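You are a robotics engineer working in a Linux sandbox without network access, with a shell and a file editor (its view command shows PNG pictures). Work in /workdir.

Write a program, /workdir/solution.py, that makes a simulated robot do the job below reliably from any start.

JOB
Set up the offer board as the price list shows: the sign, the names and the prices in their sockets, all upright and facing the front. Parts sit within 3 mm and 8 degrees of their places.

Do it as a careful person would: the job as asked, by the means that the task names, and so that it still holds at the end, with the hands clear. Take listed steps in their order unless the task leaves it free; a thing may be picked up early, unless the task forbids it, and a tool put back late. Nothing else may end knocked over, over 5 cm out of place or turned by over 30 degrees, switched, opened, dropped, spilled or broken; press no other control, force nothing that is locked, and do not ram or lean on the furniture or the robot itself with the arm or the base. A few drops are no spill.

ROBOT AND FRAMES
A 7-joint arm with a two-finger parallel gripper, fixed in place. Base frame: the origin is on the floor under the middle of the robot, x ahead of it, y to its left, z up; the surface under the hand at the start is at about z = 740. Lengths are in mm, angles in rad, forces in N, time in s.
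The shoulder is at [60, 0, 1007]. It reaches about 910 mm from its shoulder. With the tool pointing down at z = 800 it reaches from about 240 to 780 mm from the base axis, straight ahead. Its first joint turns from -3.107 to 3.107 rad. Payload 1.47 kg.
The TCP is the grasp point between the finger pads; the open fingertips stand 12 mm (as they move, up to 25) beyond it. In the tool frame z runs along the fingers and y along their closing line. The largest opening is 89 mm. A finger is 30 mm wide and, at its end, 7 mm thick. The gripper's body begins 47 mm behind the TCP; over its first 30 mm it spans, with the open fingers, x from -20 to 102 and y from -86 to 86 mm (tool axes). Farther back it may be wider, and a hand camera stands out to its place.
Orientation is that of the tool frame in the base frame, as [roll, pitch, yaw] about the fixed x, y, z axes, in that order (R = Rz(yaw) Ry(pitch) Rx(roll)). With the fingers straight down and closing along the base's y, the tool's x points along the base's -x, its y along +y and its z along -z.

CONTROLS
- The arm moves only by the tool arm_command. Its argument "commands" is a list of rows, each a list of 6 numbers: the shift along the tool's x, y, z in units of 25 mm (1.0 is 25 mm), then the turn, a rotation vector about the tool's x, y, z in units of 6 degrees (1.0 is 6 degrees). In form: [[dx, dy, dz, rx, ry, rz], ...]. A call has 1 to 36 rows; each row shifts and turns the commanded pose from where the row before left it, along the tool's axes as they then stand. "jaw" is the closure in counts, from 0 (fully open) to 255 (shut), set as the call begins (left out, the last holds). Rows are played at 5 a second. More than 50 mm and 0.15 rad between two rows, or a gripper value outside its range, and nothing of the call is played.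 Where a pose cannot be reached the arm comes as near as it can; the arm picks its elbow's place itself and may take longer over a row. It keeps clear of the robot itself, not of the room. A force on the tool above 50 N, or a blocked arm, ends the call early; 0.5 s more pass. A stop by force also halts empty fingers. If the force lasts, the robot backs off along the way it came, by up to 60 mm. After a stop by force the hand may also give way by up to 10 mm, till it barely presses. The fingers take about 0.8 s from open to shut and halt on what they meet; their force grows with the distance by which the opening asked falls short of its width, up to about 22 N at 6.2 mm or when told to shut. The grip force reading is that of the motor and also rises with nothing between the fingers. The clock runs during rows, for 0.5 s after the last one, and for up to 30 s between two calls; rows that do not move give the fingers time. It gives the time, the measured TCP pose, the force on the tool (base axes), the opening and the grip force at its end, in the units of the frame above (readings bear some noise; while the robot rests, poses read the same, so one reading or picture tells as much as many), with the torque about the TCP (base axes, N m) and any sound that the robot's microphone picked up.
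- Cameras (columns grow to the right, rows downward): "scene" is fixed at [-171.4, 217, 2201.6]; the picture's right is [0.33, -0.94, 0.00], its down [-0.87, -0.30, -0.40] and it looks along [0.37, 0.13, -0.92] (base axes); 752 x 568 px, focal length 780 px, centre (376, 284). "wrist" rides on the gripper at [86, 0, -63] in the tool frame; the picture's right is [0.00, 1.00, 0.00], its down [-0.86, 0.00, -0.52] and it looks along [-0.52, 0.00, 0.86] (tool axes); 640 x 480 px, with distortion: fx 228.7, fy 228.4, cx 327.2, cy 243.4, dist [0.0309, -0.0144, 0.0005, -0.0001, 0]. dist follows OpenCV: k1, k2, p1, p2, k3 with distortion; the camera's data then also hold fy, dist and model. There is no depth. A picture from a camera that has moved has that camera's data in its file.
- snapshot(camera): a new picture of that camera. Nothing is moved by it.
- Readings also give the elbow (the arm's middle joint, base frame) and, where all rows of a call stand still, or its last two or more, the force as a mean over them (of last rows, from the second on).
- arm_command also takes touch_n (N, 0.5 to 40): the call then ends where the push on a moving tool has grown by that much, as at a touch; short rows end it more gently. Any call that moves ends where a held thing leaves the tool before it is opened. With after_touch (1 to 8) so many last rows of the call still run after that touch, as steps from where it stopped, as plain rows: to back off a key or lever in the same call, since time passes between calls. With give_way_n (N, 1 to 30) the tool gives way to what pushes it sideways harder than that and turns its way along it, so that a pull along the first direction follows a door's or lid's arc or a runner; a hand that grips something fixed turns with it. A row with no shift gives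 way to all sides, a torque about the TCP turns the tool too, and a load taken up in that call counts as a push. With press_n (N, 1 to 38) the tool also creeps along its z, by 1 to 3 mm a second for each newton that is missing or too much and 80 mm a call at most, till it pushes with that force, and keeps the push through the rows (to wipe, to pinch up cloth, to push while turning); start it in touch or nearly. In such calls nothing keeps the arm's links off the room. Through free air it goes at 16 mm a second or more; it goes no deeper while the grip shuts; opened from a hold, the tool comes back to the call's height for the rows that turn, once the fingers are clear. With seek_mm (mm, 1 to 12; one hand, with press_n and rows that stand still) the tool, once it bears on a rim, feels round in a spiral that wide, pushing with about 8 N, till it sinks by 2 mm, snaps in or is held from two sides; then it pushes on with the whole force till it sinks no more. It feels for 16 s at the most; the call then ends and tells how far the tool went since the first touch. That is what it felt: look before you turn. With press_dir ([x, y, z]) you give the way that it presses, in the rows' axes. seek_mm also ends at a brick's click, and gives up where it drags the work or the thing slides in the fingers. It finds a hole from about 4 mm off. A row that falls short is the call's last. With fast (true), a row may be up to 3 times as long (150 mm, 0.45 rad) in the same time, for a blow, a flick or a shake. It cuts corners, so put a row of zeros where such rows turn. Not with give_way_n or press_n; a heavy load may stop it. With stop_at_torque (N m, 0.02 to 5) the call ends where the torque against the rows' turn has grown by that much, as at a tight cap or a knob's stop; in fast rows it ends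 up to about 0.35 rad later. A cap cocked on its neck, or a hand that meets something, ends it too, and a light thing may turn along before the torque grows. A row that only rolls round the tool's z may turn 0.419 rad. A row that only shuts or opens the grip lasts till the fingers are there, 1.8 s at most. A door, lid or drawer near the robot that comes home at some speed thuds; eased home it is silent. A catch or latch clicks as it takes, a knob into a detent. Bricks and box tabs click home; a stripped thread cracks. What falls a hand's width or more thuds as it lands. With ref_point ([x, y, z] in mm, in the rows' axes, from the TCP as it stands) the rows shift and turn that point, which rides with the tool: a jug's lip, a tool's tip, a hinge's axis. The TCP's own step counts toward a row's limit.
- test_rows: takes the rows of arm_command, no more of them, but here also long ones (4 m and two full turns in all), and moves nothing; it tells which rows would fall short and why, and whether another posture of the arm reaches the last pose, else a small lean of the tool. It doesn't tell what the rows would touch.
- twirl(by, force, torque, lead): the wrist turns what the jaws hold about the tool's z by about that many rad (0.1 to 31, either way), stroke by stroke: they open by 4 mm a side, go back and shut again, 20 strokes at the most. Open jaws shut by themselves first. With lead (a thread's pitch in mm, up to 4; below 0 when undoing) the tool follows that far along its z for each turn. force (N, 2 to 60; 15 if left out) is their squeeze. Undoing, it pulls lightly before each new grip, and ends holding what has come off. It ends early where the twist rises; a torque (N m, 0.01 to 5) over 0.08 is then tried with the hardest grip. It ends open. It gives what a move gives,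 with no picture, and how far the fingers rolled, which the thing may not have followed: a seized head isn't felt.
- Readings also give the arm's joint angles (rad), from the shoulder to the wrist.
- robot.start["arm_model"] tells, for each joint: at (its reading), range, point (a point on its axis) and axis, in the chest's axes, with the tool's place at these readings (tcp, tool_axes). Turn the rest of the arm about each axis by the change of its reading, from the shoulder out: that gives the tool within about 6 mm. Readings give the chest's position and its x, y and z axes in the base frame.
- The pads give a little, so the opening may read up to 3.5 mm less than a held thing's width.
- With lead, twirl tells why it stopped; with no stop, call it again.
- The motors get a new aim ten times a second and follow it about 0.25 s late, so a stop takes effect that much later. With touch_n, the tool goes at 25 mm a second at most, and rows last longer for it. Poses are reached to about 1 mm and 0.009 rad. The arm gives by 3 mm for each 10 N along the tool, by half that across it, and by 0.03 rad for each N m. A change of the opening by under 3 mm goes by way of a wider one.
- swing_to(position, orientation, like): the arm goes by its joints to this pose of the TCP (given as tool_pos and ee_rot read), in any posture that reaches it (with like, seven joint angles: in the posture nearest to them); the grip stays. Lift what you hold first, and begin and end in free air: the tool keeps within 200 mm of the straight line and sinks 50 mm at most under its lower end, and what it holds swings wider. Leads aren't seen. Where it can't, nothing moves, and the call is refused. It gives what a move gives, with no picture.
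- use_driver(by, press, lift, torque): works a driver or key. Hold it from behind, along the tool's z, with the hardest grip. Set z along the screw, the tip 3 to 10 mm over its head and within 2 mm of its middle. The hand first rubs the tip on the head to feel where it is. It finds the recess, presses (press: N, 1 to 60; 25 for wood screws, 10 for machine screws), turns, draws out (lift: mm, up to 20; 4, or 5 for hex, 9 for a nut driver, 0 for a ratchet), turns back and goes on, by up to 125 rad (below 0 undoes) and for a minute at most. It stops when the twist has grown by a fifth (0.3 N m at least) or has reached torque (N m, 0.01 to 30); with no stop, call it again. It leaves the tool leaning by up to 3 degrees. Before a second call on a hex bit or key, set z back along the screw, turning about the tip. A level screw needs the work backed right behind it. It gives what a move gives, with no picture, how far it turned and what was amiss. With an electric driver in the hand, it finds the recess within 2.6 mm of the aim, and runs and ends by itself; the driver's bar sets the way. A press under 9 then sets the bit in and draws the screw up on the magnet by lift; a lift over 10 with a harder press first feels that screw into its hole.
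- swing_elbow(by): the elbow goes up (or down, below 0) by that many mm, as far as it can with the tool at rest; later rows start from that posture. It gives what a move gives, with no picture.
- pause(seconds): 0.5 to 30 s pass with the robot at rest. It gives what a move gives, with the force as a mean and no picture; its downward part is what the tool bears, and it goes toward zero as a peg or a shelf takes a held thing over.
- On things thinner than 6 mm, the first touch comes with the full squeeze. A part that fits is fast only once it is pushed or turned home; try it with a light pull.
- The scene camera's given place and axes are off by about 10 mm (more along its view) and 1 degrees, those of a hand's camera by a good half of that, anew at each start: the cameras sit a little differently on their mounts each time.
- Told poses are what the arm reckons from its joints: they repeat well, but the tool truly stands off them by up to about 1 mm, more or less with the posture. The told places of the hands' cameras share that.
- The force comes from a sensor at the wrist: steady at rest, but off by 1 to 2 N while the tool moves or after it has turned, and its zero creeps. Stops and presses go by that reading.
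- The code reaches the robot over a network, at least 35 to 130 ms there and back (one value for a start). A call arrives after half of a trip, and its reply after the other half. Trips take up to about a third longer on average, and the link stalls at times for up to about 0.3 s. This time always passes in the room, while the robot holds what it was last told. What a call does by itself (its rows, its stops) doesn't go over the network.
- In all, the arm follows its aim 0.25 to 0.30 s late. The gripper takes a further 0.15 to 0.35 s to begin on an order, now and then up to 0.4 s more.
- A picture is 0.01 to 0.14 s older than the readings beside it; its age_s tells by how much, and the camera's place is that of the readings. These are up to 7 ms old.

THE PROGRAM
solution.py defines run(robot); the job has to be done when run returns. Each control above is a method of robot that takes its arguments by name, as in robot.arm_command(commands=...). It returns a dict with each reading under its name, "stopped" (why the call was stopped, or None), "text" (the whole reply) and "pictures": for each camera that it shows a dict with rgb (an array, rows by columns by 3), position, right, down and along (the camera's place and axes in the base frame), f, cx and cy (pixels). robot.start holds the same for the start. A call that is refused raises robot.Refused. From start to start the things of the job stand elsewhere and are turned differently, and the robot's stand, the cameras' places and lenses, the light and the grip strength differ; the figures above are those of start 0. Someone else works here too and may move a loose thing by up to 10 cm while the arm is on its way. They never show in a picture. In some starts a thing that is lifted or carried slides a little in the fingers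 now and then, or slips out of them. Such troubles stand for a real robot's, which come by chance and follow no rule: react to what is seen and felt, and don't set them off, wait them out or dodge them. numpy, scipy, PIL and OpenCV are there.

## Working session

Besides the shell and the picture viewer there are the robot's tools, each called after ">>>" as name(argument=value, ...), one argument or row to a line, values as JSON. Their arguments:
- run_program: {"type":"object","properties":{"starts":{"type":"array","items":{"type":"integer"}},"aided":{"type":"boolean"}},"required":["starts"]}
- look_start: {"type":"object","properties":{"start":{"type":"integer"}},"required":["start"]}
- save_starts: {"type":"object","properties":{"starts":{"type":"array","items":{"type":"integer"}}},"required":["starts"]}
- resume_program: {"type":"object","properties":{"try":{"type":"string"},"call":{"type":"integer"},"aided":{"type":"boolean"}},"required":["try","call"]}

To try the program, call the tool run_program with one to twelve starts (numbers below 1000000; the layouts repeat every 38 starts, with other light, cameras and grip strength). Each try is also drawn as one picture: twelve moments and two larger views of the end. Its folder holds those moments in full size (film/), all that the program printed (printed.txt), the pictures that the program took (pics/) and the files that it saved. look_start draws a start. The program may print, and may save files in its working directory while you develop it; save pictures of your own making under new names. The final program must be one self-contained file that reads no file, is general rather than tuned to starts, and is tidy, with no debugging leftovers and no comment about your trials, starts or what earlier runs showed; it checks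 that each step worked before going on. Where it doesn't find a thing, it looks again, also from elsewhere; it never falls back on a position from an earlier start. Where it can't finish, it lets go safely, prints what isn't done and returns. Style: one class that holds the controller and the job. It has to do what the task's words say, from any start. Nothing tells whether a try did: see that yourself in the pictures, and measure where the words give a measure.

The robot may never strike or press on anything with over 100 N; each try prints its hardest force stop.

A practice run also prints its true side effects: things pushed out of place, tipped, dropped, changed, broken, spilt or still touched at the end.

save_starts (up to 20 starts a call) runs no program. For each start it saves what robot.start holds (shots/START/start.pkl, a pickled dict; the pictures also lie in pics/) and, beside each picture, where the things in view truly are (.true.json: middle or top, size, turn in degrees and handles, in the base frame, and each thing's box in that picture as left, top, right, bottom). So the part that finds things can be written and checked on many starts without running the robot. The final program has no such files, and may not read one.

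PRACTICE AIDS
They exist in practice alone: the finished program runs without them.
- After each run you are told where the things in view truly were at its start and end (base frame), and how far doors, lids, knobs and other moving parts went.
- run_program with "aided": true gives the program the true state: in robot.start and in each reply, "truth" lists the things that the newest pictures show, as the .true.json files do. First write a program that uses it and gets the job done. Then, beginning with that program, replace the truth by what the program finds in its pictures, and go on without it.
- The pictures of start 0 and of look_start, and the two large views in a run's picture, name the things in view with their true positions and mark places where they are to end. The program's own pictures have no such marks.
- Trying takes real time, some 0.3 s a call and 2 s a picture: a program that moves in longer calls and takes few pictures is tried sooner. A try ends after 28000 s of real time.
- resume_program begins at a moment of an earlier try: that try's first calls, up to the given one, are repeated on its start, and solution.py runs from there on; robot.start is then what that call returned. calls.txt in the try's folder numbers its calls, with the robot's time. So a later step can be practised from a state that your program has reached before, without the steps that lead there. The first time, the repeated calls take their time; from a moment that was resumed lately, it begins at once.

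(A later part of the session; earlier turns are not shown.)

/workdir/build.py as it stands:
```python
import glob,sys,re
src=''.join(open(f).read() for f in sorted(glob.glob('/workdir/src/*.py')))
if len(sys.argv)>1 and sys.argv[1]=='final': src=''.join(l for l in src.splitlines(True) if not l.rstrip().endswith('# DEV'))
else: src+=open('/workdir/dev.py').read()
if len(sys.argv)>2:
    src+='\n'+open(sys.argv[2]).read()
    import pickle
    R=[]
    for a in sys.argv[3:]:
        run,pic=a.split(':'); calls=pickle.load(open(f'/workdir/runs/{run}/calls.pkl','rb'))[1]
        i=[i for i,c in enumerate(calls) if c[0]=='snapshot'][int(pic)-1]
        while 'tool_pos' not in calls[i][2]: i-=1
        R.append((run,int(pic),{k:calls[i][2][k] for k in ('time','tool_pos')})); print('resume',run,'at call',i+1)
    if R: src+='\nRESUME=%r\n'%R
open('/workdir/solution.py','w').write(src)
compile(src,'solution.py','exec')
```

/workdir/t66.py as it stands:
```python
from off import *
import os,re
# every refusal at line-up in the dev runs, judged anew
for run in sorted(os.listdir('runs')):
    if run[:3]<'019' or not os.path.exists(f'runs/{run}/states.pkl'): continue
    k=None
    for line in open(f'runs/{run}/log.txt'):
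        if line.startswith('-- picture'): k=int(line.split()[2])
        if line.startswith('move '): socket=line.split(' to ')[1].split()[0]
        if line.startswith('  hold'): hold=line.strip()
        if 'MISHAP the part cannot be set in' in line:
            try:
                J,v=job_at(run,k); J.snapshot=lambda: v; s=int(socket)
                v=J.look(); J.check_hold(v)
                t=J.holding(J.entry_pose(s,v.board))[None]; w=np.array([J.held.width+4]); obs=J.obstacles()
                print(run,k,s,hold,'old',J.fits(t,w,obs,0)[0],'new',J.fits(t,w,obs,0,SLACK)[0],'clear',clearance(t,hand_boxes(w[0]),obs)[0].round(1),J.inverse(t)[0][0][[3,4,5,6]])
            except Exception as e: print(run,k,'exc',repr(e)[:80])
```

```bash
cd /workdir && python ver.py 042; grep -n "MISHAP" -B7 -A6 runs/042_start683119/log.txt | cut -c1-150; python t66.py | grep 042_; grep -c "SHORT\|STOPPED" runs/042_*/log.txt; python build.py final && python unused.py; cp solution.py tmp/final_3.py; awk 'length>135' solution.py | grep -v '^    "\|^        "' | head
```

```text
042_start171 ok [1.7 1. ] {'probed': 6, 'examine': 6, 'move [': 16}
042_start185 ok [1.3 1. ] {'pinpoint': 1, 'examine': 5, 'move [': 14}
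042_start2069 ok [1.4 1. ] {'probed': 2, 'examine': 3, 'move [': 13}
042_start2081 ok [1.4 0. ] {'probed': 6, 'examine': 6, 'move [': 13}
042_start2159 ok [0.9 0. ] {'probed': 6, 'examine': 3, 'move [': 14}
042_start2198 ok [1.8 0. ] {'probed': 2, 'examine': 4, 'move [': 13}
042_start683119 ok [1.5 0. ] {'MISHAP': 2, 'pinpoint': 1, 'examine': 4, 'move [': 15}
042_start697926 ok [1.5 1. ] {'probed': 2, 'examine': 4, 'move [': 14}
042_start766487 ok [1.7 1. ] {'probed': 6, 'examine': 5, 'move [': 17}
042_start840868 ok [1.6 0. ] {'probed': 10, 'examine': 3, 'move [': 15}
59-serve 1 3 [690 -181 758|yaw 48 up -0.00 0.00 1.00]
60--- picture 20 call 66 t 115.4
61-  board 0.95 260 [-0.6  0.1  0.2 -0.1  0.1  0. ]
62--- picture 21 call 70 t 122.8
63-move [677 -169 776|yaw -43 up 0.64 0.00 -0.77] open 34 to None [671 -106 758|yaw -10 up 0.00 0.00 1.00] grip [ 0.  18.5 18.4]
64-picked 26.0 26.0
65-STOPPED arm_command stopped in row 19: the held thing left the tool; the commanded pose is now the measured one
66:MISHAP the part slipped out of the fingers [675 -86 861|yaw -100 up 0.64 -0.00 -0.76] 
67--- picture 22 call 83 t 146.3
68-  board 0.98 268 [-0.6 -0.2  0.5 -0.   0.   0. ]
69-  new digit None [571 -46 758|yaw 129 up -0.00 0.00 1.00] 1.71 330
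70-examine digit [571 -46 758|yaw 129 up -0.00 0.00 1.00] 1
71--- picture 23 call 86 t 150.5
72-  board 0.94 242 [-0.2  0.2  0.3 -0.   0.1  0.1]
--
98-serve 3 0 [355 -3 758|yaw 180 up 0.00 0.00 1.00]
99--- picture 30 call 132 t 245.5
100-move [360 -2 789|yaw -1 up -0.50 0.00 -0.87] open 36 to 3  grip [-5.5  0.  31. ]
101-picked 18.0 18.0
102--- picture 31 call 140 t 262.9
103-  board 0.93 131 [ 0.2  0.4  0.4 -0.  -0.  -0.2]
104-  hold 0.99 [-0.8 -0.1  0.6] 0.8
105:MISHAP the part cannot be set in as it is held [620 15 946|yaw 176 up -0.50 -0.00 -0.86] 
106--- picture 32 call 144 t 272.2
107-  board 0.62 162 [ 1.4 -3.4  1.6 -0.1 -0.3 -0.6]
108-  hold 0.94 [ 0.2  0.5 -0.1] 0.4
109-  lowered 0.4 [-0.6  0.9]
110-serve 3 0 [464 -114 762|yaw 164 up -0.00 -0.00 1.00]
111--- picture 33 call 152 t 286.0
042_start683119 31 3 hold 0.99 [-0.8 -0.1  0.6] 0.8 old False new False clear 9.2 [ 2.26  0.92 -0.16  2.45]
runs/042_start171/log.txt:0
runs/042_start185/log.txt:0
runs/042_start2069/log.txt:0
runs/042_start2081/log.txt:0
runs/042_start2159/log.txt:0
runs/042_start2198/log.txt:0
runs/042_start683119/log.txt:1
runs/042_start697926/log.txt:0
runs/042_start766487/log.txt:0
runs/042_start840868/log.txt:0
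unused def __init__
unused attr name 297
unused const _
unused const _
```

```bash
cd /workdir; ls runs | grep -c "418278\|355022\|529361\|698857\|791103\|94577\|506154\|20010\|62801\|779545"
```

```text
0
```

>>> run_program(
  starts=[529361,698857,791103,94577,506154,20010,62801,779545,418278,355022],
)

```text
start 529361: the program ran to its end; ended at 554 s after 306 calls; force stops 0; side effects: none; picture: runs/043_start529361/film.png
truly, at the start (base frame, mm): offer board middle [348.0, 547.0, 798.0], turned -49.0 degrees; offer sign middle [185.0, 777.0, 772.0], turned -50.0 degrees; soy sauce name block middle [-8.0, 675.0, 762.0], turned -54.0 degrees; number seven block middle [666.0, 215.0, 758.0], turned -26.0 degrees; number nine block middle [311.0, 283.0, 758.0], turned -5.0 degrees; number five block middle [458.0, 158.0, 758.0], turned 157.0 degrees; oyster sauce name block middle [271.0, 374.0, 758.0], turned 13.0 degrees; number five block middle [183.0, 475.0, 758.0], turned 132.0 degrees; number eight block middle [600.0, 443.0, 758.0], turned 107.0 degrees; number zero block middle [479.0, 109.0, 758.0], turned 42.0 degrees; sugar name block middle [123.0, 462.0, 758.0], turned 129.0 degrees; number three block middle [539.0, 701.0, 758.0], turned 135.0 degrees; number six block middle [633.0, 501.0, 758.0], turned 126.0 degrees; number zero block middle [628.0, 118.0, 758.0], turned 68.0 degrees; number two block middle [445.0, 269.0, 762.0], turned -65.0 degrees
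truly, at the end (base frame, mm): offer board middle [348.0, 547.0, 798.0], turned -49.0 degrees; offer sign middle [413.0, 604.0, 874.0], turned -49.0 degrees; soy sauce name block middle [326.0, 626.0, 831.0], turned -49.0 degrees; number seven block middle [382.0, 560.0, 831.0], turned -49.0 degrees; number nine block middle [416.0, 522.0, 831.0], turned -49.0 degrees; number five block middle [442.0, 492.0, 831.0], turned -49.0 degrees; oyster sauce name block middle [281.0, 587.0, 799.0], turned -49.0 degrees; number five block middle [338.0, 522.0, 799.0], turned -49.0 degrees; number eight block middle [372.0, 483.0, 799.0], turned -49.0 degrees; number zero block middle [355.0, 415.0, 767.0], turned -49.0 degrees; sugar name block middle [238.0, 549.0, 767.0], turned -49.0 degrees; number three block middle [294.0, 484.0, 767.0], turned -49.0 degrees; number six block middle [328.0, 445.0, 767.0], turned -49.0 degrees; number zero block middle [398.0, 453.0, 799.0], turned -49.0 degrees; name tray middle [102.0, 707.0, 746.0], turned -50.0 degrees; vinegar name block middle [43.0, 696.0, 762.0], turned -56.0 degrees
The offer board is set up.

start 698857: the program ran to its end; ended at 555 s after 305 calls; force stops 0; side effects: none; picture: runs/043_start698857/film.png
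truly, at the start (base frame, mm): offer board middle [471.0, 427.0, 798.0], turned -44.0 degrees; offer sign middle [289.0, 677.0, 772.0], turned -42.0 degrees; soy sauce name block middle [355.0, 765.0, 758.0], turned 118.0 degrees; number seven block middle [277.0, 330.0, 758.0], turned -179.0 degrees; number nine block middle [743.0, -48.0, 758.0], turned 105.0 degrees; number five block middle [837.0, 79.0, 758.0], turned -30.0 degrees; oyster sauce name block middle [112.0, 560.0, 762.0], turned -52.0 degrees; number five block middle [466.0, 117.0, 758.0], turned 82.0 degrees; number eight block middle [703.0, 334.0, 758.0], turned -98.0 degrees; number zero block middle [353.0, 252.0, 758.0], turned 76.0 degrees; sugar name block middle [186.0, 630.0, 762.0], turned -43.0 degrees; number three block middle [790.0, 7.0, 758.0], turned 69.0 degrees; number six block middle [404.0, 263.0, 758.0], turned -47.0 degrees; number zero block middle [531.0, 58.0, 758.0], turned -10.0 degrees; number two block middle [552.0, 163.0, 762.0], turned -65.0 degrees; number tray middle [619.0, 187.0, 746.0], turned -45.0 degrees
truly, at the end (base frame, mm): offer board middle [471.0, 427.0, 798.0], turned -44.0 degrees; offer sign middle [531.0, 490.0, 874.0], turned -44.0 degrees; soy sauce name block middle [441.0, 504.0, 831.0], turned -44.0 degrees; number seven block middle [503.0, 445.0, 831.0], turned -44.0 degrees; number nine block middle [541.0, 409.0, 831.0], turned -44.0 degrees; number five block middle [570.0, 381.0, 831.0], turned -44.0 degrees; oyster sauce name block middle [401.0, 463.0, 799.0], turned -44.0 degrees; number five block middle [464.0, 402.0, 799.0], turned -44.0 degrees; number eight block middle [500.0, 366.0, 799.0], turned -44.0 degrees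; number zero block middle [490.0, 297.0, 767.0], turned -44.0 degrees; sugar name block middle [361.0, 421.0, 767.0], turned -44.0 degrees; number three block middle [424.0, 361.0, 767.0], turned -44.0 degrees; number six block middle [461.0, 324.0, 767.0], turned -44.0 degrees; number zero block middle [530.0, 338.0, 799.0], turned -44.0 degrees; name tray middle [216.0, 597.0, 746.0], turned -42.0 degrees; vinegar name block middle [158.0, 578.0, 762.0], turned -48.0 degrees
The offer board is set up.

start 791103: the program ran to its end; ended at 921 s after 464 calls; force stops 0; side effects: none; picture: runs/043_start791103/film.png
truly, at the start (base frame, mm): offer board middle [471.0, 515.0, 798.0], turned -141.0 degrees; offer sign middle [264.0, 716.0, 772.0], turned -45.0 degrees; soy sauce name block middle [86.0, 495.0, 758.0], turned 150.0 degrees; number seven block middle [680.0, 15.0, 758.0], turned 159.0 degrees; number nine block middle [414.0, 327.0, 758.0], turned 148.0 degrees; number five block middle [426.0, 149.0, 758.0], turned -25.0 degrees; oyster sauce name block middle [100.0, 740.0, 749.0], turned 45.0 degrees; number five block middle [629.0, 296.0, 762.0], turned 89.0 degrees; number eight block middle [391.0, 269.0, 758.0], turned -176.0 degrees; number zero block middle [354.0, 299.0, 758.0], turned -100.0 degrees; sugar name block middle [293.0, 790.0, 758.0], turned -32.0 degrees; number three block middle [742.0, 25.0, 758.0], turned 0.0 degrees; number six block middle [542.0, 46.0, 758.0], turned 9.0 degrees; number zero block middle [658.0, 149.0, 762.0], turned 108.0 degrees; vinegar name block middle [129.0, 624.0, 762.0], turned -51.0 degrees
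truly, at the end (base frame, mm): offer board middle [471.0, 515.0, 798.0], turned -141.0 degrees; offer sign middle [526.0, 447.0, 874.0], turned -141.0 degrees; soy sauce name block middle [550.0, 535.0, 831.0], turned -141.0 degrees; number seven block middle [484.0, 481.0, 831.0], turned -141.0 degrees; number nine block middle [443.0, 448.0, 831.0], turned -141.0 degrees; number five block middle [413.0, 422.0, 831.0], turned -141.0 degrees; oyster sauce name block middle [513.0, 580.0, 799.0], turned -141.0 degrees; number five block middle [447.0, 526.0, 799.0], turned -141.0 degrees; number eight block middle [407.0, 493.0, 799.0], turned -141.0 degrees; number zero block middle [376.0, 467.0, 799.0], turned -141.0 degrees; sugar name block middle [477.0, 624.0, 767.0], turned -141.0 degrees; number three block middle [410.0, 570.0, 767.0], turned -140.0 degrees; number six block middle [370.0, 538.0, 767.0], turned -141.0 degrees; number zero block middle [339.0, 511.0, 767.0], turned -140.0 degrees; name tray middle [187.0, 640.0, 746.0], turned -45.0 degrees; vinegar name block middle [129.0, 624.0, 762.0], turned -51.0 degrees
'0': the part slipped out of the fingers
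The offer board is set up.

start 94577: the program ran to its end; ended at 605 s after 328 calls; force stops 0; side effects: none; picture: runs/043_start94577/film.png
truly, at the start (base frame, mm): offer board middle [345.0, 469.0, 798.0], turned -47.0 degrees; offer sign middle [193.0, 716.0, 772.0], turned -45.0 degrees; soy sauce name block middle [139.0, 428.0, 758.0], turned 177.0 degrees; number seven block middle [581.0, 276.0, 762.0], turned -19.0 degrees; number nine block middle [489.0, 343.0, 762.0], turned -98.0 degrees; number five block middle [609.0, 40.0, 758.0], turned 41.0 degrees; oyster sauce name block middle [299.0, 733.0, 758.0], turned -40.0 degrees; number five block middle [564.0, 21.0, 758.0], turned 22.0 degrees; number eight block middle [294.0, 264.0, 758.0], turned 55.0 degrees; number zero block middle [355.0, 174.0, 758.0], turned -88.0 degrees; sugar name block middle [133.0, 699.0, 762.0], turned -48.0 degrees; number three block middle [494.0, 606.0, 758.0], turned 128.0 degrees; number six block middle [243.0, 334.0, 758.0], turned 67.0 degrees; number zero block middle [663.0, 105.0, 758.0], turned -169.0 degrees; number two block middle [445.0, 198.0, 762.0], turned -65.0 degrees; number tray middle [513.0, 223.0, 746.0], turned -45.0 degrees
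truly, at the end (base frame, mm): offer board middle [345.0, 470.0, 798.0], turned -47.0 degrees; offer sign middle [409.0, 529.0, 874.0], turned -48.0 degrees; soy sauce name block middle [321.0, 548.0, 831.0], turned -47.0 degrees; number seven block middle [379.0, 485.0, 831.0], turned -48.0 degrees; number nine block middle [414.0, 445.0, 831.0], turned -47.0 degrees; number five block middle [442.0, 416.0, 831.0], turned -48.0 degrees; oyster sauce name block middle [278.0, 509.0, 799.0], turned -47.0 degrees; number five block middle [336.0, 445.0, 799.0], turned -48.0 degrees; number eight block middle [372.0, 407.0, 799.0], turned -48.0 degrees; number zero block middle [356.0, 339.0, 767.0], turned -47.0 degrees; sugar name block middle [236.0, 470.0, 767.0], turned -47.0 degrees; number three block middle [294.0, 407.0, 767.0], turned -47.0 degrees; number six block middle [329.0, 368.0, 767.0], turned -47.0 degrees; number zero block middle [399.0, 377.0, 799.0], turned -48.0 degrees; vinegar name block middle [58.0, 624.0, 762.0], turned -51.0 degrees; name tray middle [117.0, 640.0, 746.0], turned -45.0 degrees
The offer board is set up.

start 506154: the program ran to its end; ended at 595 s after 333 calls; force stops 0; side effects: none; picture: runs/043_start506154/film.png
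truly, at the start (base frame, mm): offer board middle [613.0, 150.0, 798.0], turned 169.0 degrees; offer sign middle [542.0, 407.0, 772.0], turned -90.0 degrees; soy sauce name block middle [348.0, 364.0, 762.0], turned 176.0 degrees; number seven block middle [351.0, 218.0, 758.0], turned -30.0 degrees; number nine block middle [638.0, -118.0, 758.0], turned 31.0 degrees; number five block middle [492.0, -416.0, 758.0], turned -12.0 degrees; oyster sauce name block middle [300.0, 186.0, 758.0], turned -95.0 degrees; number five block middle [705.0, -6.0, 758.0], turned 58.0 degrees; number eight block middle [321.0, 66.0, 758.0], turned 89.0 degrees; number zero block middle [468.0, -48.0, 762.0], turned 37.0 degrees; sugar name block middle [620.0, 366.0, 758.0], turned 77.0 degrees; number three block middle [419.0, 58.0, 758.0], turned -71.0 degrees; number six block middle [338.0, 12.0, 758.0], turned -23.0 degrees; number zero block middle [497.0, -172.0, 762.0], turned -106.0 degrees; vinegar name block middle [381.0, 437.0, 762.0], turned -96.0 degrees; name tray middle [434.0, 407.0, 746.0], turned -90.0 degrees
truly, at the end (base frame, mm): offer board middle [613.0, 150.0, 798.0], turned 169.0 degrees; offer sign middle [595.0, 65.0, 874.0], turned 169.0 degrees; soy sauce name block middle [679.0, 102.0, 831.0], turned 169.0 degrees; number seven block middle [595.0, 119.0, 831.0], turned 169.0 degrees; number nine block middle [543.0, 128.0, 831.0], turned 169.0 degrees; number five block middle [504.0, 137.0, 831.0], turned 169.0 degrees; oyster sauce name block middle [690.0, 158.0, 799.0], turned 169.0 degrees; number five block middle [606.0, 176.0, 799.0], turned 169.0 degrees; number eight block middle [555.0, 185.0, 799.0], turned 169.0 degrees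; number zero block middle [526.0, 250.0, 767.0], turned 168.0 degrees; sugar name block middle [702.0, 216.0, 767.0], turned 169.0 degrees; number three block middle [618.0, 232.0, 767.0], turned 169.0 degrees; number six block middle [566.0, 242.0, 767.0], turned 169.0 degrees; number zero block middle [515.0, 194.0, 799.0], turned 169.0 degrees; name tray middle [434.0, 407.0, 746.0], turned -90.0 degrees; price list middle [766.0, 502.0, 873.0], turned -91.0 degrees
The offer board is set up.

start 20010: the program ran to its end; ended at 777 s after 433 calls; force stops 0; side effects: none; picture: runs/043_start20010/film.png
truly, at the start (base frame, mm): offer board middle [436.0, 359.0, 798.0], turned -49.0 degrees; offer sign middle [289.0, 621.0, 772.0], turned -43.0 degrees; soy sauce name block middle [237.0, 522.0, 762.0], turned -40.0 degrees; number seven block middle [679.0, 414.0, 758.0], turned 74.0 degrees; number nine block middle [748.0, 355.0, 758.0], turned 154.0 degrees; number five block middle [682.0, 287.0, 758.0], turned 81.0 degrees; oyster sauce name block middle [204.0, 331.0, 758.0], turned 171.0 degrees; number five block middle [610.0, 300.0, 749.0], turned -179.0 degrees; number eight block middle [396.0, 107.0, 758.0], turned -113.0 degrees; number zero block middle [440.0, 123.0, 749.0], turned -65.0 degrees; sugar name block middle [278.0, 559.0, 762.0], turned -60.0 degrees; number three block middle [670.0, 67.0, 762.0], turned 71.0 degrees; number six block middle [283.0, 291.0, 758.0], turned -174.0 degrees; number zero block middle [689.0, -145.0, 758.0], turned 6.0 degrees; number two block middle [552.0, 92.0, 762.0], turned -65.0 degrees; number tray middle [619.0, 117.0, 746.0], turned -45.0 degrees
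truly, at the end (base frame, mm): offer board middle [436.0, 359.0, 798.0], turned -49.0 degrees; offer sign middle [502.0, 416.0, 874.0], turned -49.0 degrees; soy sauce name block middle [414.0, 438.0, 831.0], turned -49.0 degrees; number seven block middle [469.0, 373.0, 831.0], turned -49.0 degrees; number nine block middle [504.0, 334.0, 831.0], turned -49.0 degrees; number five block middle [427.0, 335.0, 799.0], turned -49.0 degrees; oyster sauce name block middle [370.0, 399.0, 799.0], turned -49.0 degrees; number five block middle [531.0, 303.0, 831.0], turned -49.0 degrees; number eight block middle [460.0, 296.0, 799.0], turned -49.0 degrees; number zero block middle [487.0, 266.0, 799.0], turned -49.0 degrees; sugar name block middle [326.0, 362.0, 767.0], turned -49.0 degrees; number three block middle [383.0, 297.0, 767.0], turned -49.0 degrees; number six block middle [417.0, 257.0, 767.0], turned -49.0 degrees; number zero block middle [442.0, 228.0, 767.0], turned -49.0 degrees; number two block middle [552.0, 92.0, 762.0], turned -65.0 degrees; number tray middle [619.0, 117.0, 746.0], turned -45.0 degrees
The offer board is set up.

start 62801: the program ran to its end; ended at 561 s after 314 calls; force stops 0; side effects: none; picture: runs/043_start62801/film.png
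truly, at the start (base frame, mm): offer board middle [366.0, 371.0, 798.0], turned -43.0 degrees; offer sign middle [228.0, 610.0, 772.0], turned -45.0 degrees; soy sauce name block middle [191.0, 472.0, 762.0], turned -113.0 degrees; number seven block middle [463.0, -16.0, 758.0], turned -61.0 degrees; number nine block middle [592.0, 131.0, 762.0], turned -171.0 degrees; number five block middle [725.0, -81.0, 758.0], turned -145.0 degrees; oyster sauce name block middle [189.0, 303.0, 758.0], turned 164.0 degrees; number five block middle [245.0, 198.0, 758.0], turned 136.0 degrees; number eight block middle [318.0, 88.0, 758.0], turned 143.0 degrees; number zero block middle [740.0, -23.0, 758.0], turned 77.0 degrees; sugar name block middle [121.0, 592.0, 762.0], turned -136.0 degrees; number three block middle [643.0, -108.0, 758.0], turned -166.0 degrees; number six block middle [324.0, 160.0, 758.0], turned 150.0 degrees; number zero block middle [390.0, 71.0, 758.0], turned -110.0 degrees; number two block middle [481.0, 92.0, 762.0], turned -65.0 degrees; number one block middle [569.0, 95.0, 762.0], turned -45.0 degrees
truly, at the end (base frame, mm): offer board middle [428.0, 380.0, 798.0], turned -48.0 degrees; offer sign middle [492.0, 438.0, 874.0], turned -48.0 degrees; soy sauce name block middle [405.0, 459.0, 831.0], turned -49.0 degrees; number seven block middle [462.0, 394.0, 831.0], turned -48.0 degrees; number nine block middle [497.0, 355.0, 831.0], turned -49.0 degrees; number five block middle [523.0, 326.0, 831.0], turned -48.0 degrees; oyster sauce name block middle [361.0, 420.0, 799.0], turned -48.0 degrees; number five block middle [418.0, 356.0, 799.0], turned -48.0 degrees; number eight block middle [453.0, 316.0, 799.0], turned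 -48.0 degrees; number zero block middle [480.0, 287.0, 799.0], turned -48.0 degrees; sugar name block middle [318.0, 382.0, 767.0], turned -48.0 degrees; number three block middle [375.0, 317.0, 767.0], turned -48.0 degrees; number six block middle [410.0, 278.0, 767.0], turned -48.0 degrees; number zero block middle [436.0, 248.0, 767.0], turned -48.0 degrees; name tray middle [152.0, 534.0, 746.0], turned -45.0 degrees; vinegar name block middle [93.0, 518.0, 762.0], turned -51.0 degrees
The offer board is set up.

start 779545: the program ran to its end; ended at 610 s after 342 calls; force stops 0; side effects: none; picture: runs/043_start779545/film.png
truly, at the start (base frame, mm): offer board middle [389.0, 434.0, 798.0], turned -43.0 degrees; offer sign middle [228.0, 681.0, 772.0], turned -45.0 degrees; soy sauce name block middle [156.0, 654.0, 762.0], turned -24.0 degrees; number seven block middle [479.0, 33.0, 758.0], turned -85.0 degrees; number nine block middle [616.0, -53.0, 758.0], turned 155.0 degrees; number five block middle [324.0, 187.0, 758.0], turned -163.0 degrees; oyster sauce name block middle [57.0, 442.0, 749.0], turned 110.0 degrees; number five block middle [258.0, 358.0, 758.0], turned -111.0 degrees; number eight block middle [448.0, 97.0, 758.0], turned -171.0 degrees; number zero block middle [577.0, 105.0, 762.0], turned 66.0 degrees; sugar name block middle [182.0, 403.0, 758.0], turned 148.0 degrees; number three block middle [677.0, 403.0, 758.0], turned -63.0 degrees; number six block middle [335.0, 288.0, 758.0], turned 119.0 degrees; number zero block middle [695.0, 108.0, 758.0], turned 164.0 degrees; number two block middle [481.0, 163.0, 762.0], turned -65.0 degrees; number one block middle [569.0, 166.0, 762.0],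 turned -45.0 degrees
truly, at the end (base frame, mm): offer board middle [389.0, 434.0, 798.0], turned -43.0 degrees; offer sign middle [449.0, 497.0, 874.0], turned -43.0 degrees; soy sauce name block middle [359.0, 510.0, 831.0], turned -43.0 degrees; number seven block middle [422.0, 451.0, 831.0], turned -43.0 degrees; number nine block middle [459.0, 415.0, 831.0], turned -43.0 degrees; number five block middle [489.0, 388.0, 831.0], turned -43.0 degrees; oyster sauce name block middle [319.0, 467.0, 799.0], turned -43.0 degrees; number five block middle [382.0, 408.0, 799.0], turned -43.0 degrees; number eight block middle [420.0, 373.0, 799.0], turned -43.0 degrees; number zero block middle [410.0, 303.0, 767.0], turned -43.0 degrees; sugar name block middle [280.0, 425.0, 767.0], turned -43.0 degrees; number three block middle [343.0, 367.0, 767.0], turned -43.0 degrees; number six block middle [380.0, 331.0, 767.0], turned -44.0 degrees; number zero block middle [449.0, 346.0, 799.0], turned -43.0 degrees; name tray middle [152.0, 605.0, 746.0], turned -45.0 degrees; vinegar name block middle [93.0, 588.0, 762.0], turned -51.0 degrees
The offer board is set up.

start 418278: the program ran to its end; ended at 596 s after 342 calls; force stops 0; side effects: none; picture: runs/043_start418278/film.png
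truly, at the start (base frame, mm): offer board middle [378.0, 506.0, 798.0], turned -45.0 degrees; offer sign middle [215.0, 745.0, 772.0], turned -50.0 degrees; soy sauce name block middle [137.0, 713.0, 762.0], turned -166.0 degrees; number seven block middle [354.0, 260.0, 758.0], turned -5.0 degrees; number nine block middle [397.0, 160.0, 758.0], turned -86.0 degrees; number five block middle [358.0, 331.0, 758.0], turned -178.0 degrees; oyster sauce name block middle [70.0, 585.0, 762.0], turned -46.0 degrees; number five block middle [462.0, 132.0, 758.0], turned 93.0 degrees; number eight block middle [420.0, 203.0, 758.0], turned -177.0 degrees; number zero block middle [587.0, 448.0, 758.0], turned -36.0 degrees; sugar name block middle [470.0, 676.0, 758.0], turned -161.0 degrees; number three block middle [659.0, 437.0, 758.0], turned 25.0 degrees; number six block middle [564.0, 363.0, 762.0], turned -21.0 degrees; number zero block middle [323.0, 300.0, 758.0], turned 157.0 degrees; number two block middle [481.0, 233.0, 762.0], turned -65.0 degrees; number tray middle [548.0, 258.0, 746.0], turned -45.0 degrees
truly, at the end (base frame, mm): offer board middle [378.0, 506.0, 798.0], turned -45.0 degrees; offer sign middle [440.0, 567.0, 874.0], turned -45.0 degrees; soy sauce name block middle [351.0, 583.0, 831.0], turned -45.0 degrees; number seven block middle [412.0, 521.0, 831.0], turned -45.0 degrees; number nine block middle [448.0, 484.0, 831.0], turned -45.0 degrees; number five block middle [371.0, 481.0, 799.0], turned -45.0 degrees; oyster sauce name block middle [310.0, 541.0, 799.0], turned -45.0 degrees; number five block middle [477.0, 457.0, 831.0], turned -45.0 degrees; number eight block middle [408.0, 444.0, 799.0], turned -45.0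 degrees; number zero block middle [436.0, 415.0, 799.0], turned -45.0 degrees; sugar name block middle [269.0, 500.0, 767.0], turned -45.0 degrees; number three block middle [330.0, 440.0, 767.0], turned -45.0 degrees; number six block middle [366.0, 403.0, 767.0], turned -45.0 degrees; number zero block middle [395.0, 375.0, 767.0], turned -45.0 degrees; name tray middle [132.0, 676.0, 746.0], turned -50.0 degrees; vinegar name block middle [72.0, 665.0, 762.0], turned -56.0 degrees
The offer board is set up.

start 355022: the program ran to its end; ended at 805 s after 477 calls; force stops 0; side effects: none; picture: runs/043_start355022/film.png
truly, at the start (base frame, mm): offer board middle [450.0, 445.0, 798.0], turned -45.0 degrees; offer sign middle [299.0, 702.0, 772.0], turned -56.0 degrees; soy sauce name block middle [213.0, 422.0, 758.0], turned 33.0 degrees; number seven block middle [407.0, 245.0, 758.0], turned -36.0 degrees; number nine block middle [686.0, 15.0, 758.0], turned 108.0 degrees; number five block middle [702.0, 319.0, 758.0], turned -127.0 degrees; oyster sauce name block middle [274.0, 334.0, 758.0], turned -87.0 degrees; number five block middle [630.0, 230.0, 762.0], turned -159.0 degrees; number eight block middle [687.0, 503.0, 758.0], turned 154.0 degrees; number zero block middle [385.0, 209.0, 758.0], turned 49.0 degrees; sugar name block middle [250.0, 686.0, 762.0], turned -73.0 degrees; number three block middle [618.0, 75.0, 762.0], turned 111.0 degrees; number six block middle [511.0, 83.0, 758.0], turned 109.0 degrees; number zero block middle [766.0, 3.0, 758.0], turned -39.0 degrees; number two block middle [552.0, 163.0, 762.0], turned -65.0 degrees; number one block middle [640.0, 166.0, 762.0], turned -45.0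 degrees
truly, at the end (base frame, mm): offer board middle [450.0, 445.0, 798.0], turned -45.0 degrees; offer sign middle [511.0, 507.0, 874.0], turned -45.0 degrees; soy sauce name block middle [423.0, 522.0, 831.0], turned -45.0 degrees; number seven block middle [483.0, 462.0, 831.0], turned -45.0 degrees; number nine block middle [520.0, 425.0, 831.0], turned -45.0 degrees; number five block middle [831.0, 474.0, 753.0], turned -41.0 degrees; oyster sauce name block middle [382.0, 481.0, 799.0], turned -45.0 degrees; number five block middle [442.0, 420.0, 799.0], turned -45.0 degrees; number eight block middle [479.0, 383.0, 799.0], turned -45.0 degrees; number zero block middle [466.0, 314.0, 767.0], turned -45.0 degrees; sugar name block middle [339.0, 440.0, 767.0], turned -45.0 degrees; number three block middle [400.0, 379.0, 767.0], turned -45.0 degrees; number six block middle [437.0, 343.0, 767.0], turned -45.0 degrees; number zero block middle [507.0, 355.0, 799.0], turned -45.0 degrees; number two block middle [552.0, 163.0, 762.0], turned -65.0 degrees; number tray middle [619.0, 187.0, 746.0], turned -45.0 degrees
'5': the part slipped out of the fingers
'5': it was not found where the fingers can take it
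'5': it was not found where the fingers can take it
'5': it was not found where the fingers can take it
'5': it was not found where the fingers can take it
Not done: 5
```

```bash
cd /workdir && cmp solution.py tmp/final_3.py && echo same && ls runs | tail -12 && cat runs/043_start355022/printed.txt && ls runs/043_start355022 runs/043_start355022/pics | head -120 && wc -l solution.py
```

```text
same
042_start766487
042_start840868
043_start20010
043_start355022
043_start418278
043_start506154
043_start529361
043_start62801
043_start698857
043_start779545
043_start791103
043_start94577
'5': the part slipped out of the fingers
'5': it was not found where the fingers can take it
'5': it was not found where the fingers can take it
'5': it was not found where the fingers can take it
'5': it was not found where the fingers can take it
Not done: 5
runs/043_start355022:
calls.txt
film
film.png
pics
printed.txt
solution.py

runs/043_start355022/pics:
000_scene.json
000_scene.png
000_wrist.json
000_wrist.png
003_wrist.json
003_wrist.png
006_wrist.json
006_wrist.png
008_wrist.json
008_wrist.png
011_wrist.json
011_wrist.png
013_wrist.json
013_wrist.png
017_wrist.json
017_wrist.png
021_wrist.json
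021_wrist.png
024_wrist.json
024_wrist.png
028_wrist.json
028_wrist.png
032_wrist.json
032_wrist.png
036_wrist.json
036_wrist.png
041_wrist.json
041_wrist.png
051_wrist.json
051_wrist.png
059_wrist.json
059_wrist.png
064_wrist.json
064_wrist.png
067_wrist.json
067_wrist.png
071_wrist.json
071_wrist.png
076_wrist.json
076_wrist.png
088_wrist.json
088_wrist.png
094_wrist.json
094_wrist.png
099_wrist.json
099_wrist.png
104_wrist.json
104_wrist.png
114_wrist.json
114_wrist.png
121_wrist.json
121_wrist.png
126_wrist.json
126_wrist.png
137_wrist.json
137_wrist.png
142_wrist.json
142_wrist.png
147_wrist.json
147_wrist.png
152_wrist.json
152_wrist.png
161_wrist.json
161_wrist.png
167_wrist.json
167_wrist.png
172_wrist.json
172_wrist.png
181_wrist.json
181_wrist.png
188_wrist.json
188_wrist.png
192_wrist.json
192_wrist.png
197_wrist.json
197_wrist.png
206_wrist.json
206_wrist.png
216_wrist.json
216_wrist.png
224_wrist.json
224_wrist.png
229_wrist.json
229_wrist.png
234_wrist.json
234_wrist.png
238_wrist.json
238_wrist.png
247_wrist.json
247_wrist.png
251_wrist.json
251_wrist.png
257_wrist.json
257_wrist.png
261_wrist.json
261_wrist.png
270_wrist.json
270_wrist.png
274_wrist.json
274_wrist.png
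279_wrist.json
279_wrist.png
283_wrist.json
283_wrist.png
292_wrist.json
292_wrist.png
298_wrist.json
298_wrist.png
303_wrist.json
303_wrist.png
313_wrist.json
1995 solution.py
```

View /workdir/runs/043_start355022/film.png

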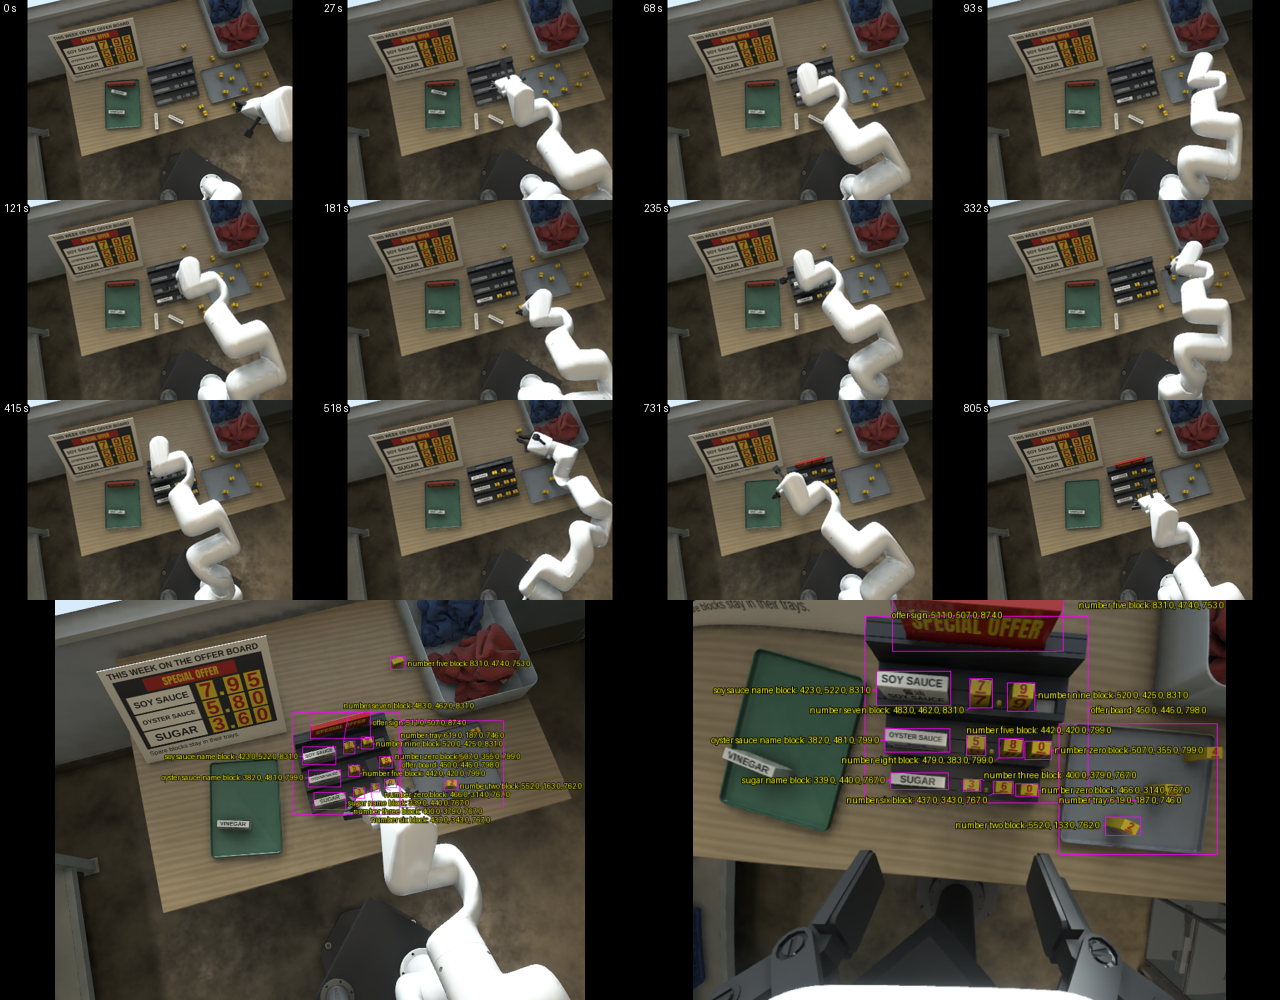

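```bash
cd /workdir && cut -c1-220 runs/043_start355022/calls.txt | sed -n 1,5p; grep -n -i -E "slip|left|thud|stopped" runs/043_start355022/calls.txt | cut -c1-260 | head -20; wc -l runs/043_start355022/calls.txt; ls runs/043_start355022/pics | grep png | tr '\n' ' '; ls runs/043_start355022/film
```

```text
1 1.0 s arm_command
2 4.4 s swing_to
3 4.4 s snapshot
4 7.0 s swing_to
5 7.0 s snapshot
477 runs/043_start355022/calls.txt
000_scene.png 000_wrist.png 003_wrist.png 006_wrist.png 008_wrist.png 011_wrist.png 013_wrist.png 017_wrist.png 021_wrist.png 024_wrist.png 028_wrist.png 032_wrist.png 036_wrist.png 041_wrist.png 051_wrist.png 059_wrist.png 064_wrist.png 067_wrist.png 071_wrist.png 076_wrist.png 088_wrist.png 094_wrist.png 099_wrist.png 104_wrist.png 114_wrist.png 121_wrist.png 126_wrist.png 137_wrist.png 142_wrist.png 147_wrist.png 152_wrist.png 161_wrist.png 167_wrist.png 172_wrist.png 181_wrist.png 188_wrist.png 192_wrist.png 197_wrist.png 206_wrist.png 216_wrist.png 224_wrist.png 229_wrist.png 234_wrist.png 238_wrist.png 247_wrist.png 251_wrist.png 257_wrist.png 261_wrist.png 270_wrist.png 274_wrist.png 279_wrist.png 283_wrist.png 292_wrist.png 298_wrist.png 303_wrist.png 313_wrist.png 318_wrist.png 323_wrist.png 326_wrist.png 339_wrist.png 342_wrist.png 346_wrist.png 349_wrist.png 352_wrist.png 355_wrist.png 358_wrist.png 361_wrist.png 364_wrist.png 368_wrist.png 371_wrist.png 375_wrist.png 383_wrist.png 386_wrist.png 395_wrist.png 399_wrist.png 402_wrist.png 405_wrist.png 410_wrist.png 413_wrist.png 417_wrist.png 420_wrist.png 423_wrist.png 426_wrist.png 429_wrist.png 432_wrist.png 435_wrist.png 438_wrist.png 441_wrist.png 445_wrist.png 450_wrist.png 453_wrist.png 456_wrist.png 459_wrist.png 462_wrist.png 465_wrist.png 468_wrist.png 471_wrist.png 475_wrist.png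 478_wrist.png 481_wrist.png 484_wrist.png 489_wrist.png 492_wrist.png 495_wrist.png 498_wrist.png 501_wrist.png 505_wrist.png 508_wrist.png 511_wrist.png 514_wrist.png 517_wrist.png 520_wrist.png 523_wrist.png 00_0s.png
01_27s.png
02_68s.png
03_93s.png
04_121s.png
05_181s.png
06_235s.png
07_332s.png
08_415s.png
09_518s.png
10_731s.png
11_805s.png
```

```bash
cd /workdir && ls src && wc -l src/*.py
```

```text
00_head.py
02_glyphs.py
10_geo.py
20_img.py
22_board.py
24_parts.py
26_furn.py
30_grips.py
40_job.py
    63 src/00_head.py
    28 src/02_glyphs.py
   146 src/10_geo.py
   198 src/20_img.py
    66 src/22_board.py
   172 src/24_parts.py
    89 src/26_furn.py
    39 src/30_grips.py
  1222 src/40_job.py
  2023 total
[132760, 144462, 233065, 113122, 358164, 731434, 45191, 116506, 212759, 683119] [26, 24, 11, 34, 14, 10, 9, 36, 35, 31]
[752483, 169268, 947825, 187862, 192476, 114623, 932284, 187303, 674398, 734466] [7, 16, 29, 28, 6, 15, 30, 1, 12, 2]
[243732, 860527, 300963, 840868, 579546, 101100, 111801, 674371, 697926, 766487] [0, 17, 3, 4, 8, 20, 5, 23, 18, 27]
[529361, 698857, 791103, 94577, 506154, 20010, 62801, 779545] [21, 37, 19, 33, 32, 22, 25, 13]
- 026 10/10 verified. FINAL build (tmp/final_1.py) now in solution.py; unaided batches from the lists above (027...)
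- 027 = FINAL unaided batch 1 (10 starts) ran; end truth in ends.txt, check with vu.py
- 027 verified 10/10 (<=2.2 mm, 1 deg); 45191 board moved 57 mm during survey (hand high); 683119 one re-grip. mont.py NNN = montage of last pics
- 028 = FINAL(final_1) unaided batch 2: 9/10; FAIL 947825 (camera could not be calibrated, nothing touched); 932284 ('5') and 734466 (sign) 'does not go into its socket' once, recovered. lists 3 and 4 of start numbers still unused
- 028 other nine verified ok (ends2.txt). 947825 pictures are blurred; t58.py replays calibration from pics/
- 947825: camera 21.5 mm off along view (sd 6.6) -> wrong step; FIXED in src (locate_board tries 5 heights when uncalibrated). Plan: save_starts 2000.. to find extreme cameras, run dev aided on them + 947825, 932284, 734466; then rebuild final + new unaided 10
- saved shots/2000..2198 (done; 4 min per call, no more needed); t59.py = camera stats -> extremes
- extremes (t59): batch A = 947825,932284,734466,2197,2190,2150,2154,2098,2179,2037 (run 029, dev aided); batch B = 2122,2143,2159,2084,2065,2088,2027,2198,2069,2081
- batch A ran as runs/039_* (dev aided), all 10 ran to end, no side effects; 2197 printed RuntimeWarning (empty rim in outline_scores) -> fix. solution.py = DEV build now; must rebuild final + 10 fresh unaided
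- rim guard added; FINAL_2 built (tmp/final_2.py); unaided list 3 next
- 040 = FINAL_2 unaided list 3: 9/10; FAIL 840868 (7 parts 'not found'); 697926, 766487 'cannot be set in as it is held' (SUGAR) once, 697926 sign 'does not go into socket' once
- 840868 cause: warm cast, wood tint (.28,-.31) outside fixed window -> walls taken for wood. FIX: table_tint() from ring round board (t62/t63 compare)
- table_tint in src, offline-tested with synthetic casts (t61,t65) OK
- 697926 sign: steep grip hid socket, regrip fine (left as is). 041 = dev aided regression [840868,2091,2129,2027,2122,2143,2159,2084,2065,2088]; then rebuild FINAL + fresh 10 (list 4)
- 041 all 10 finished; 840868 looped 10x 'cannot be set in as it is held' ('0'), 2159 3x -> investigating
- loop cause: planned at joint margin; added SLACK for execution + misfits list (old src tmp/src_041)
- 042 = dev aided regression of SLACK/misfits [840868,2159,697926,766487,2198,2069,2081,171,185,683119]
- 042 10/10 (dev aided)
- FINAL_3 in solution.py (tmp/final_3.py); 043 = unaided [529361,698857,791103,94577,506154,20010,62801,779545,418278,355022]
```

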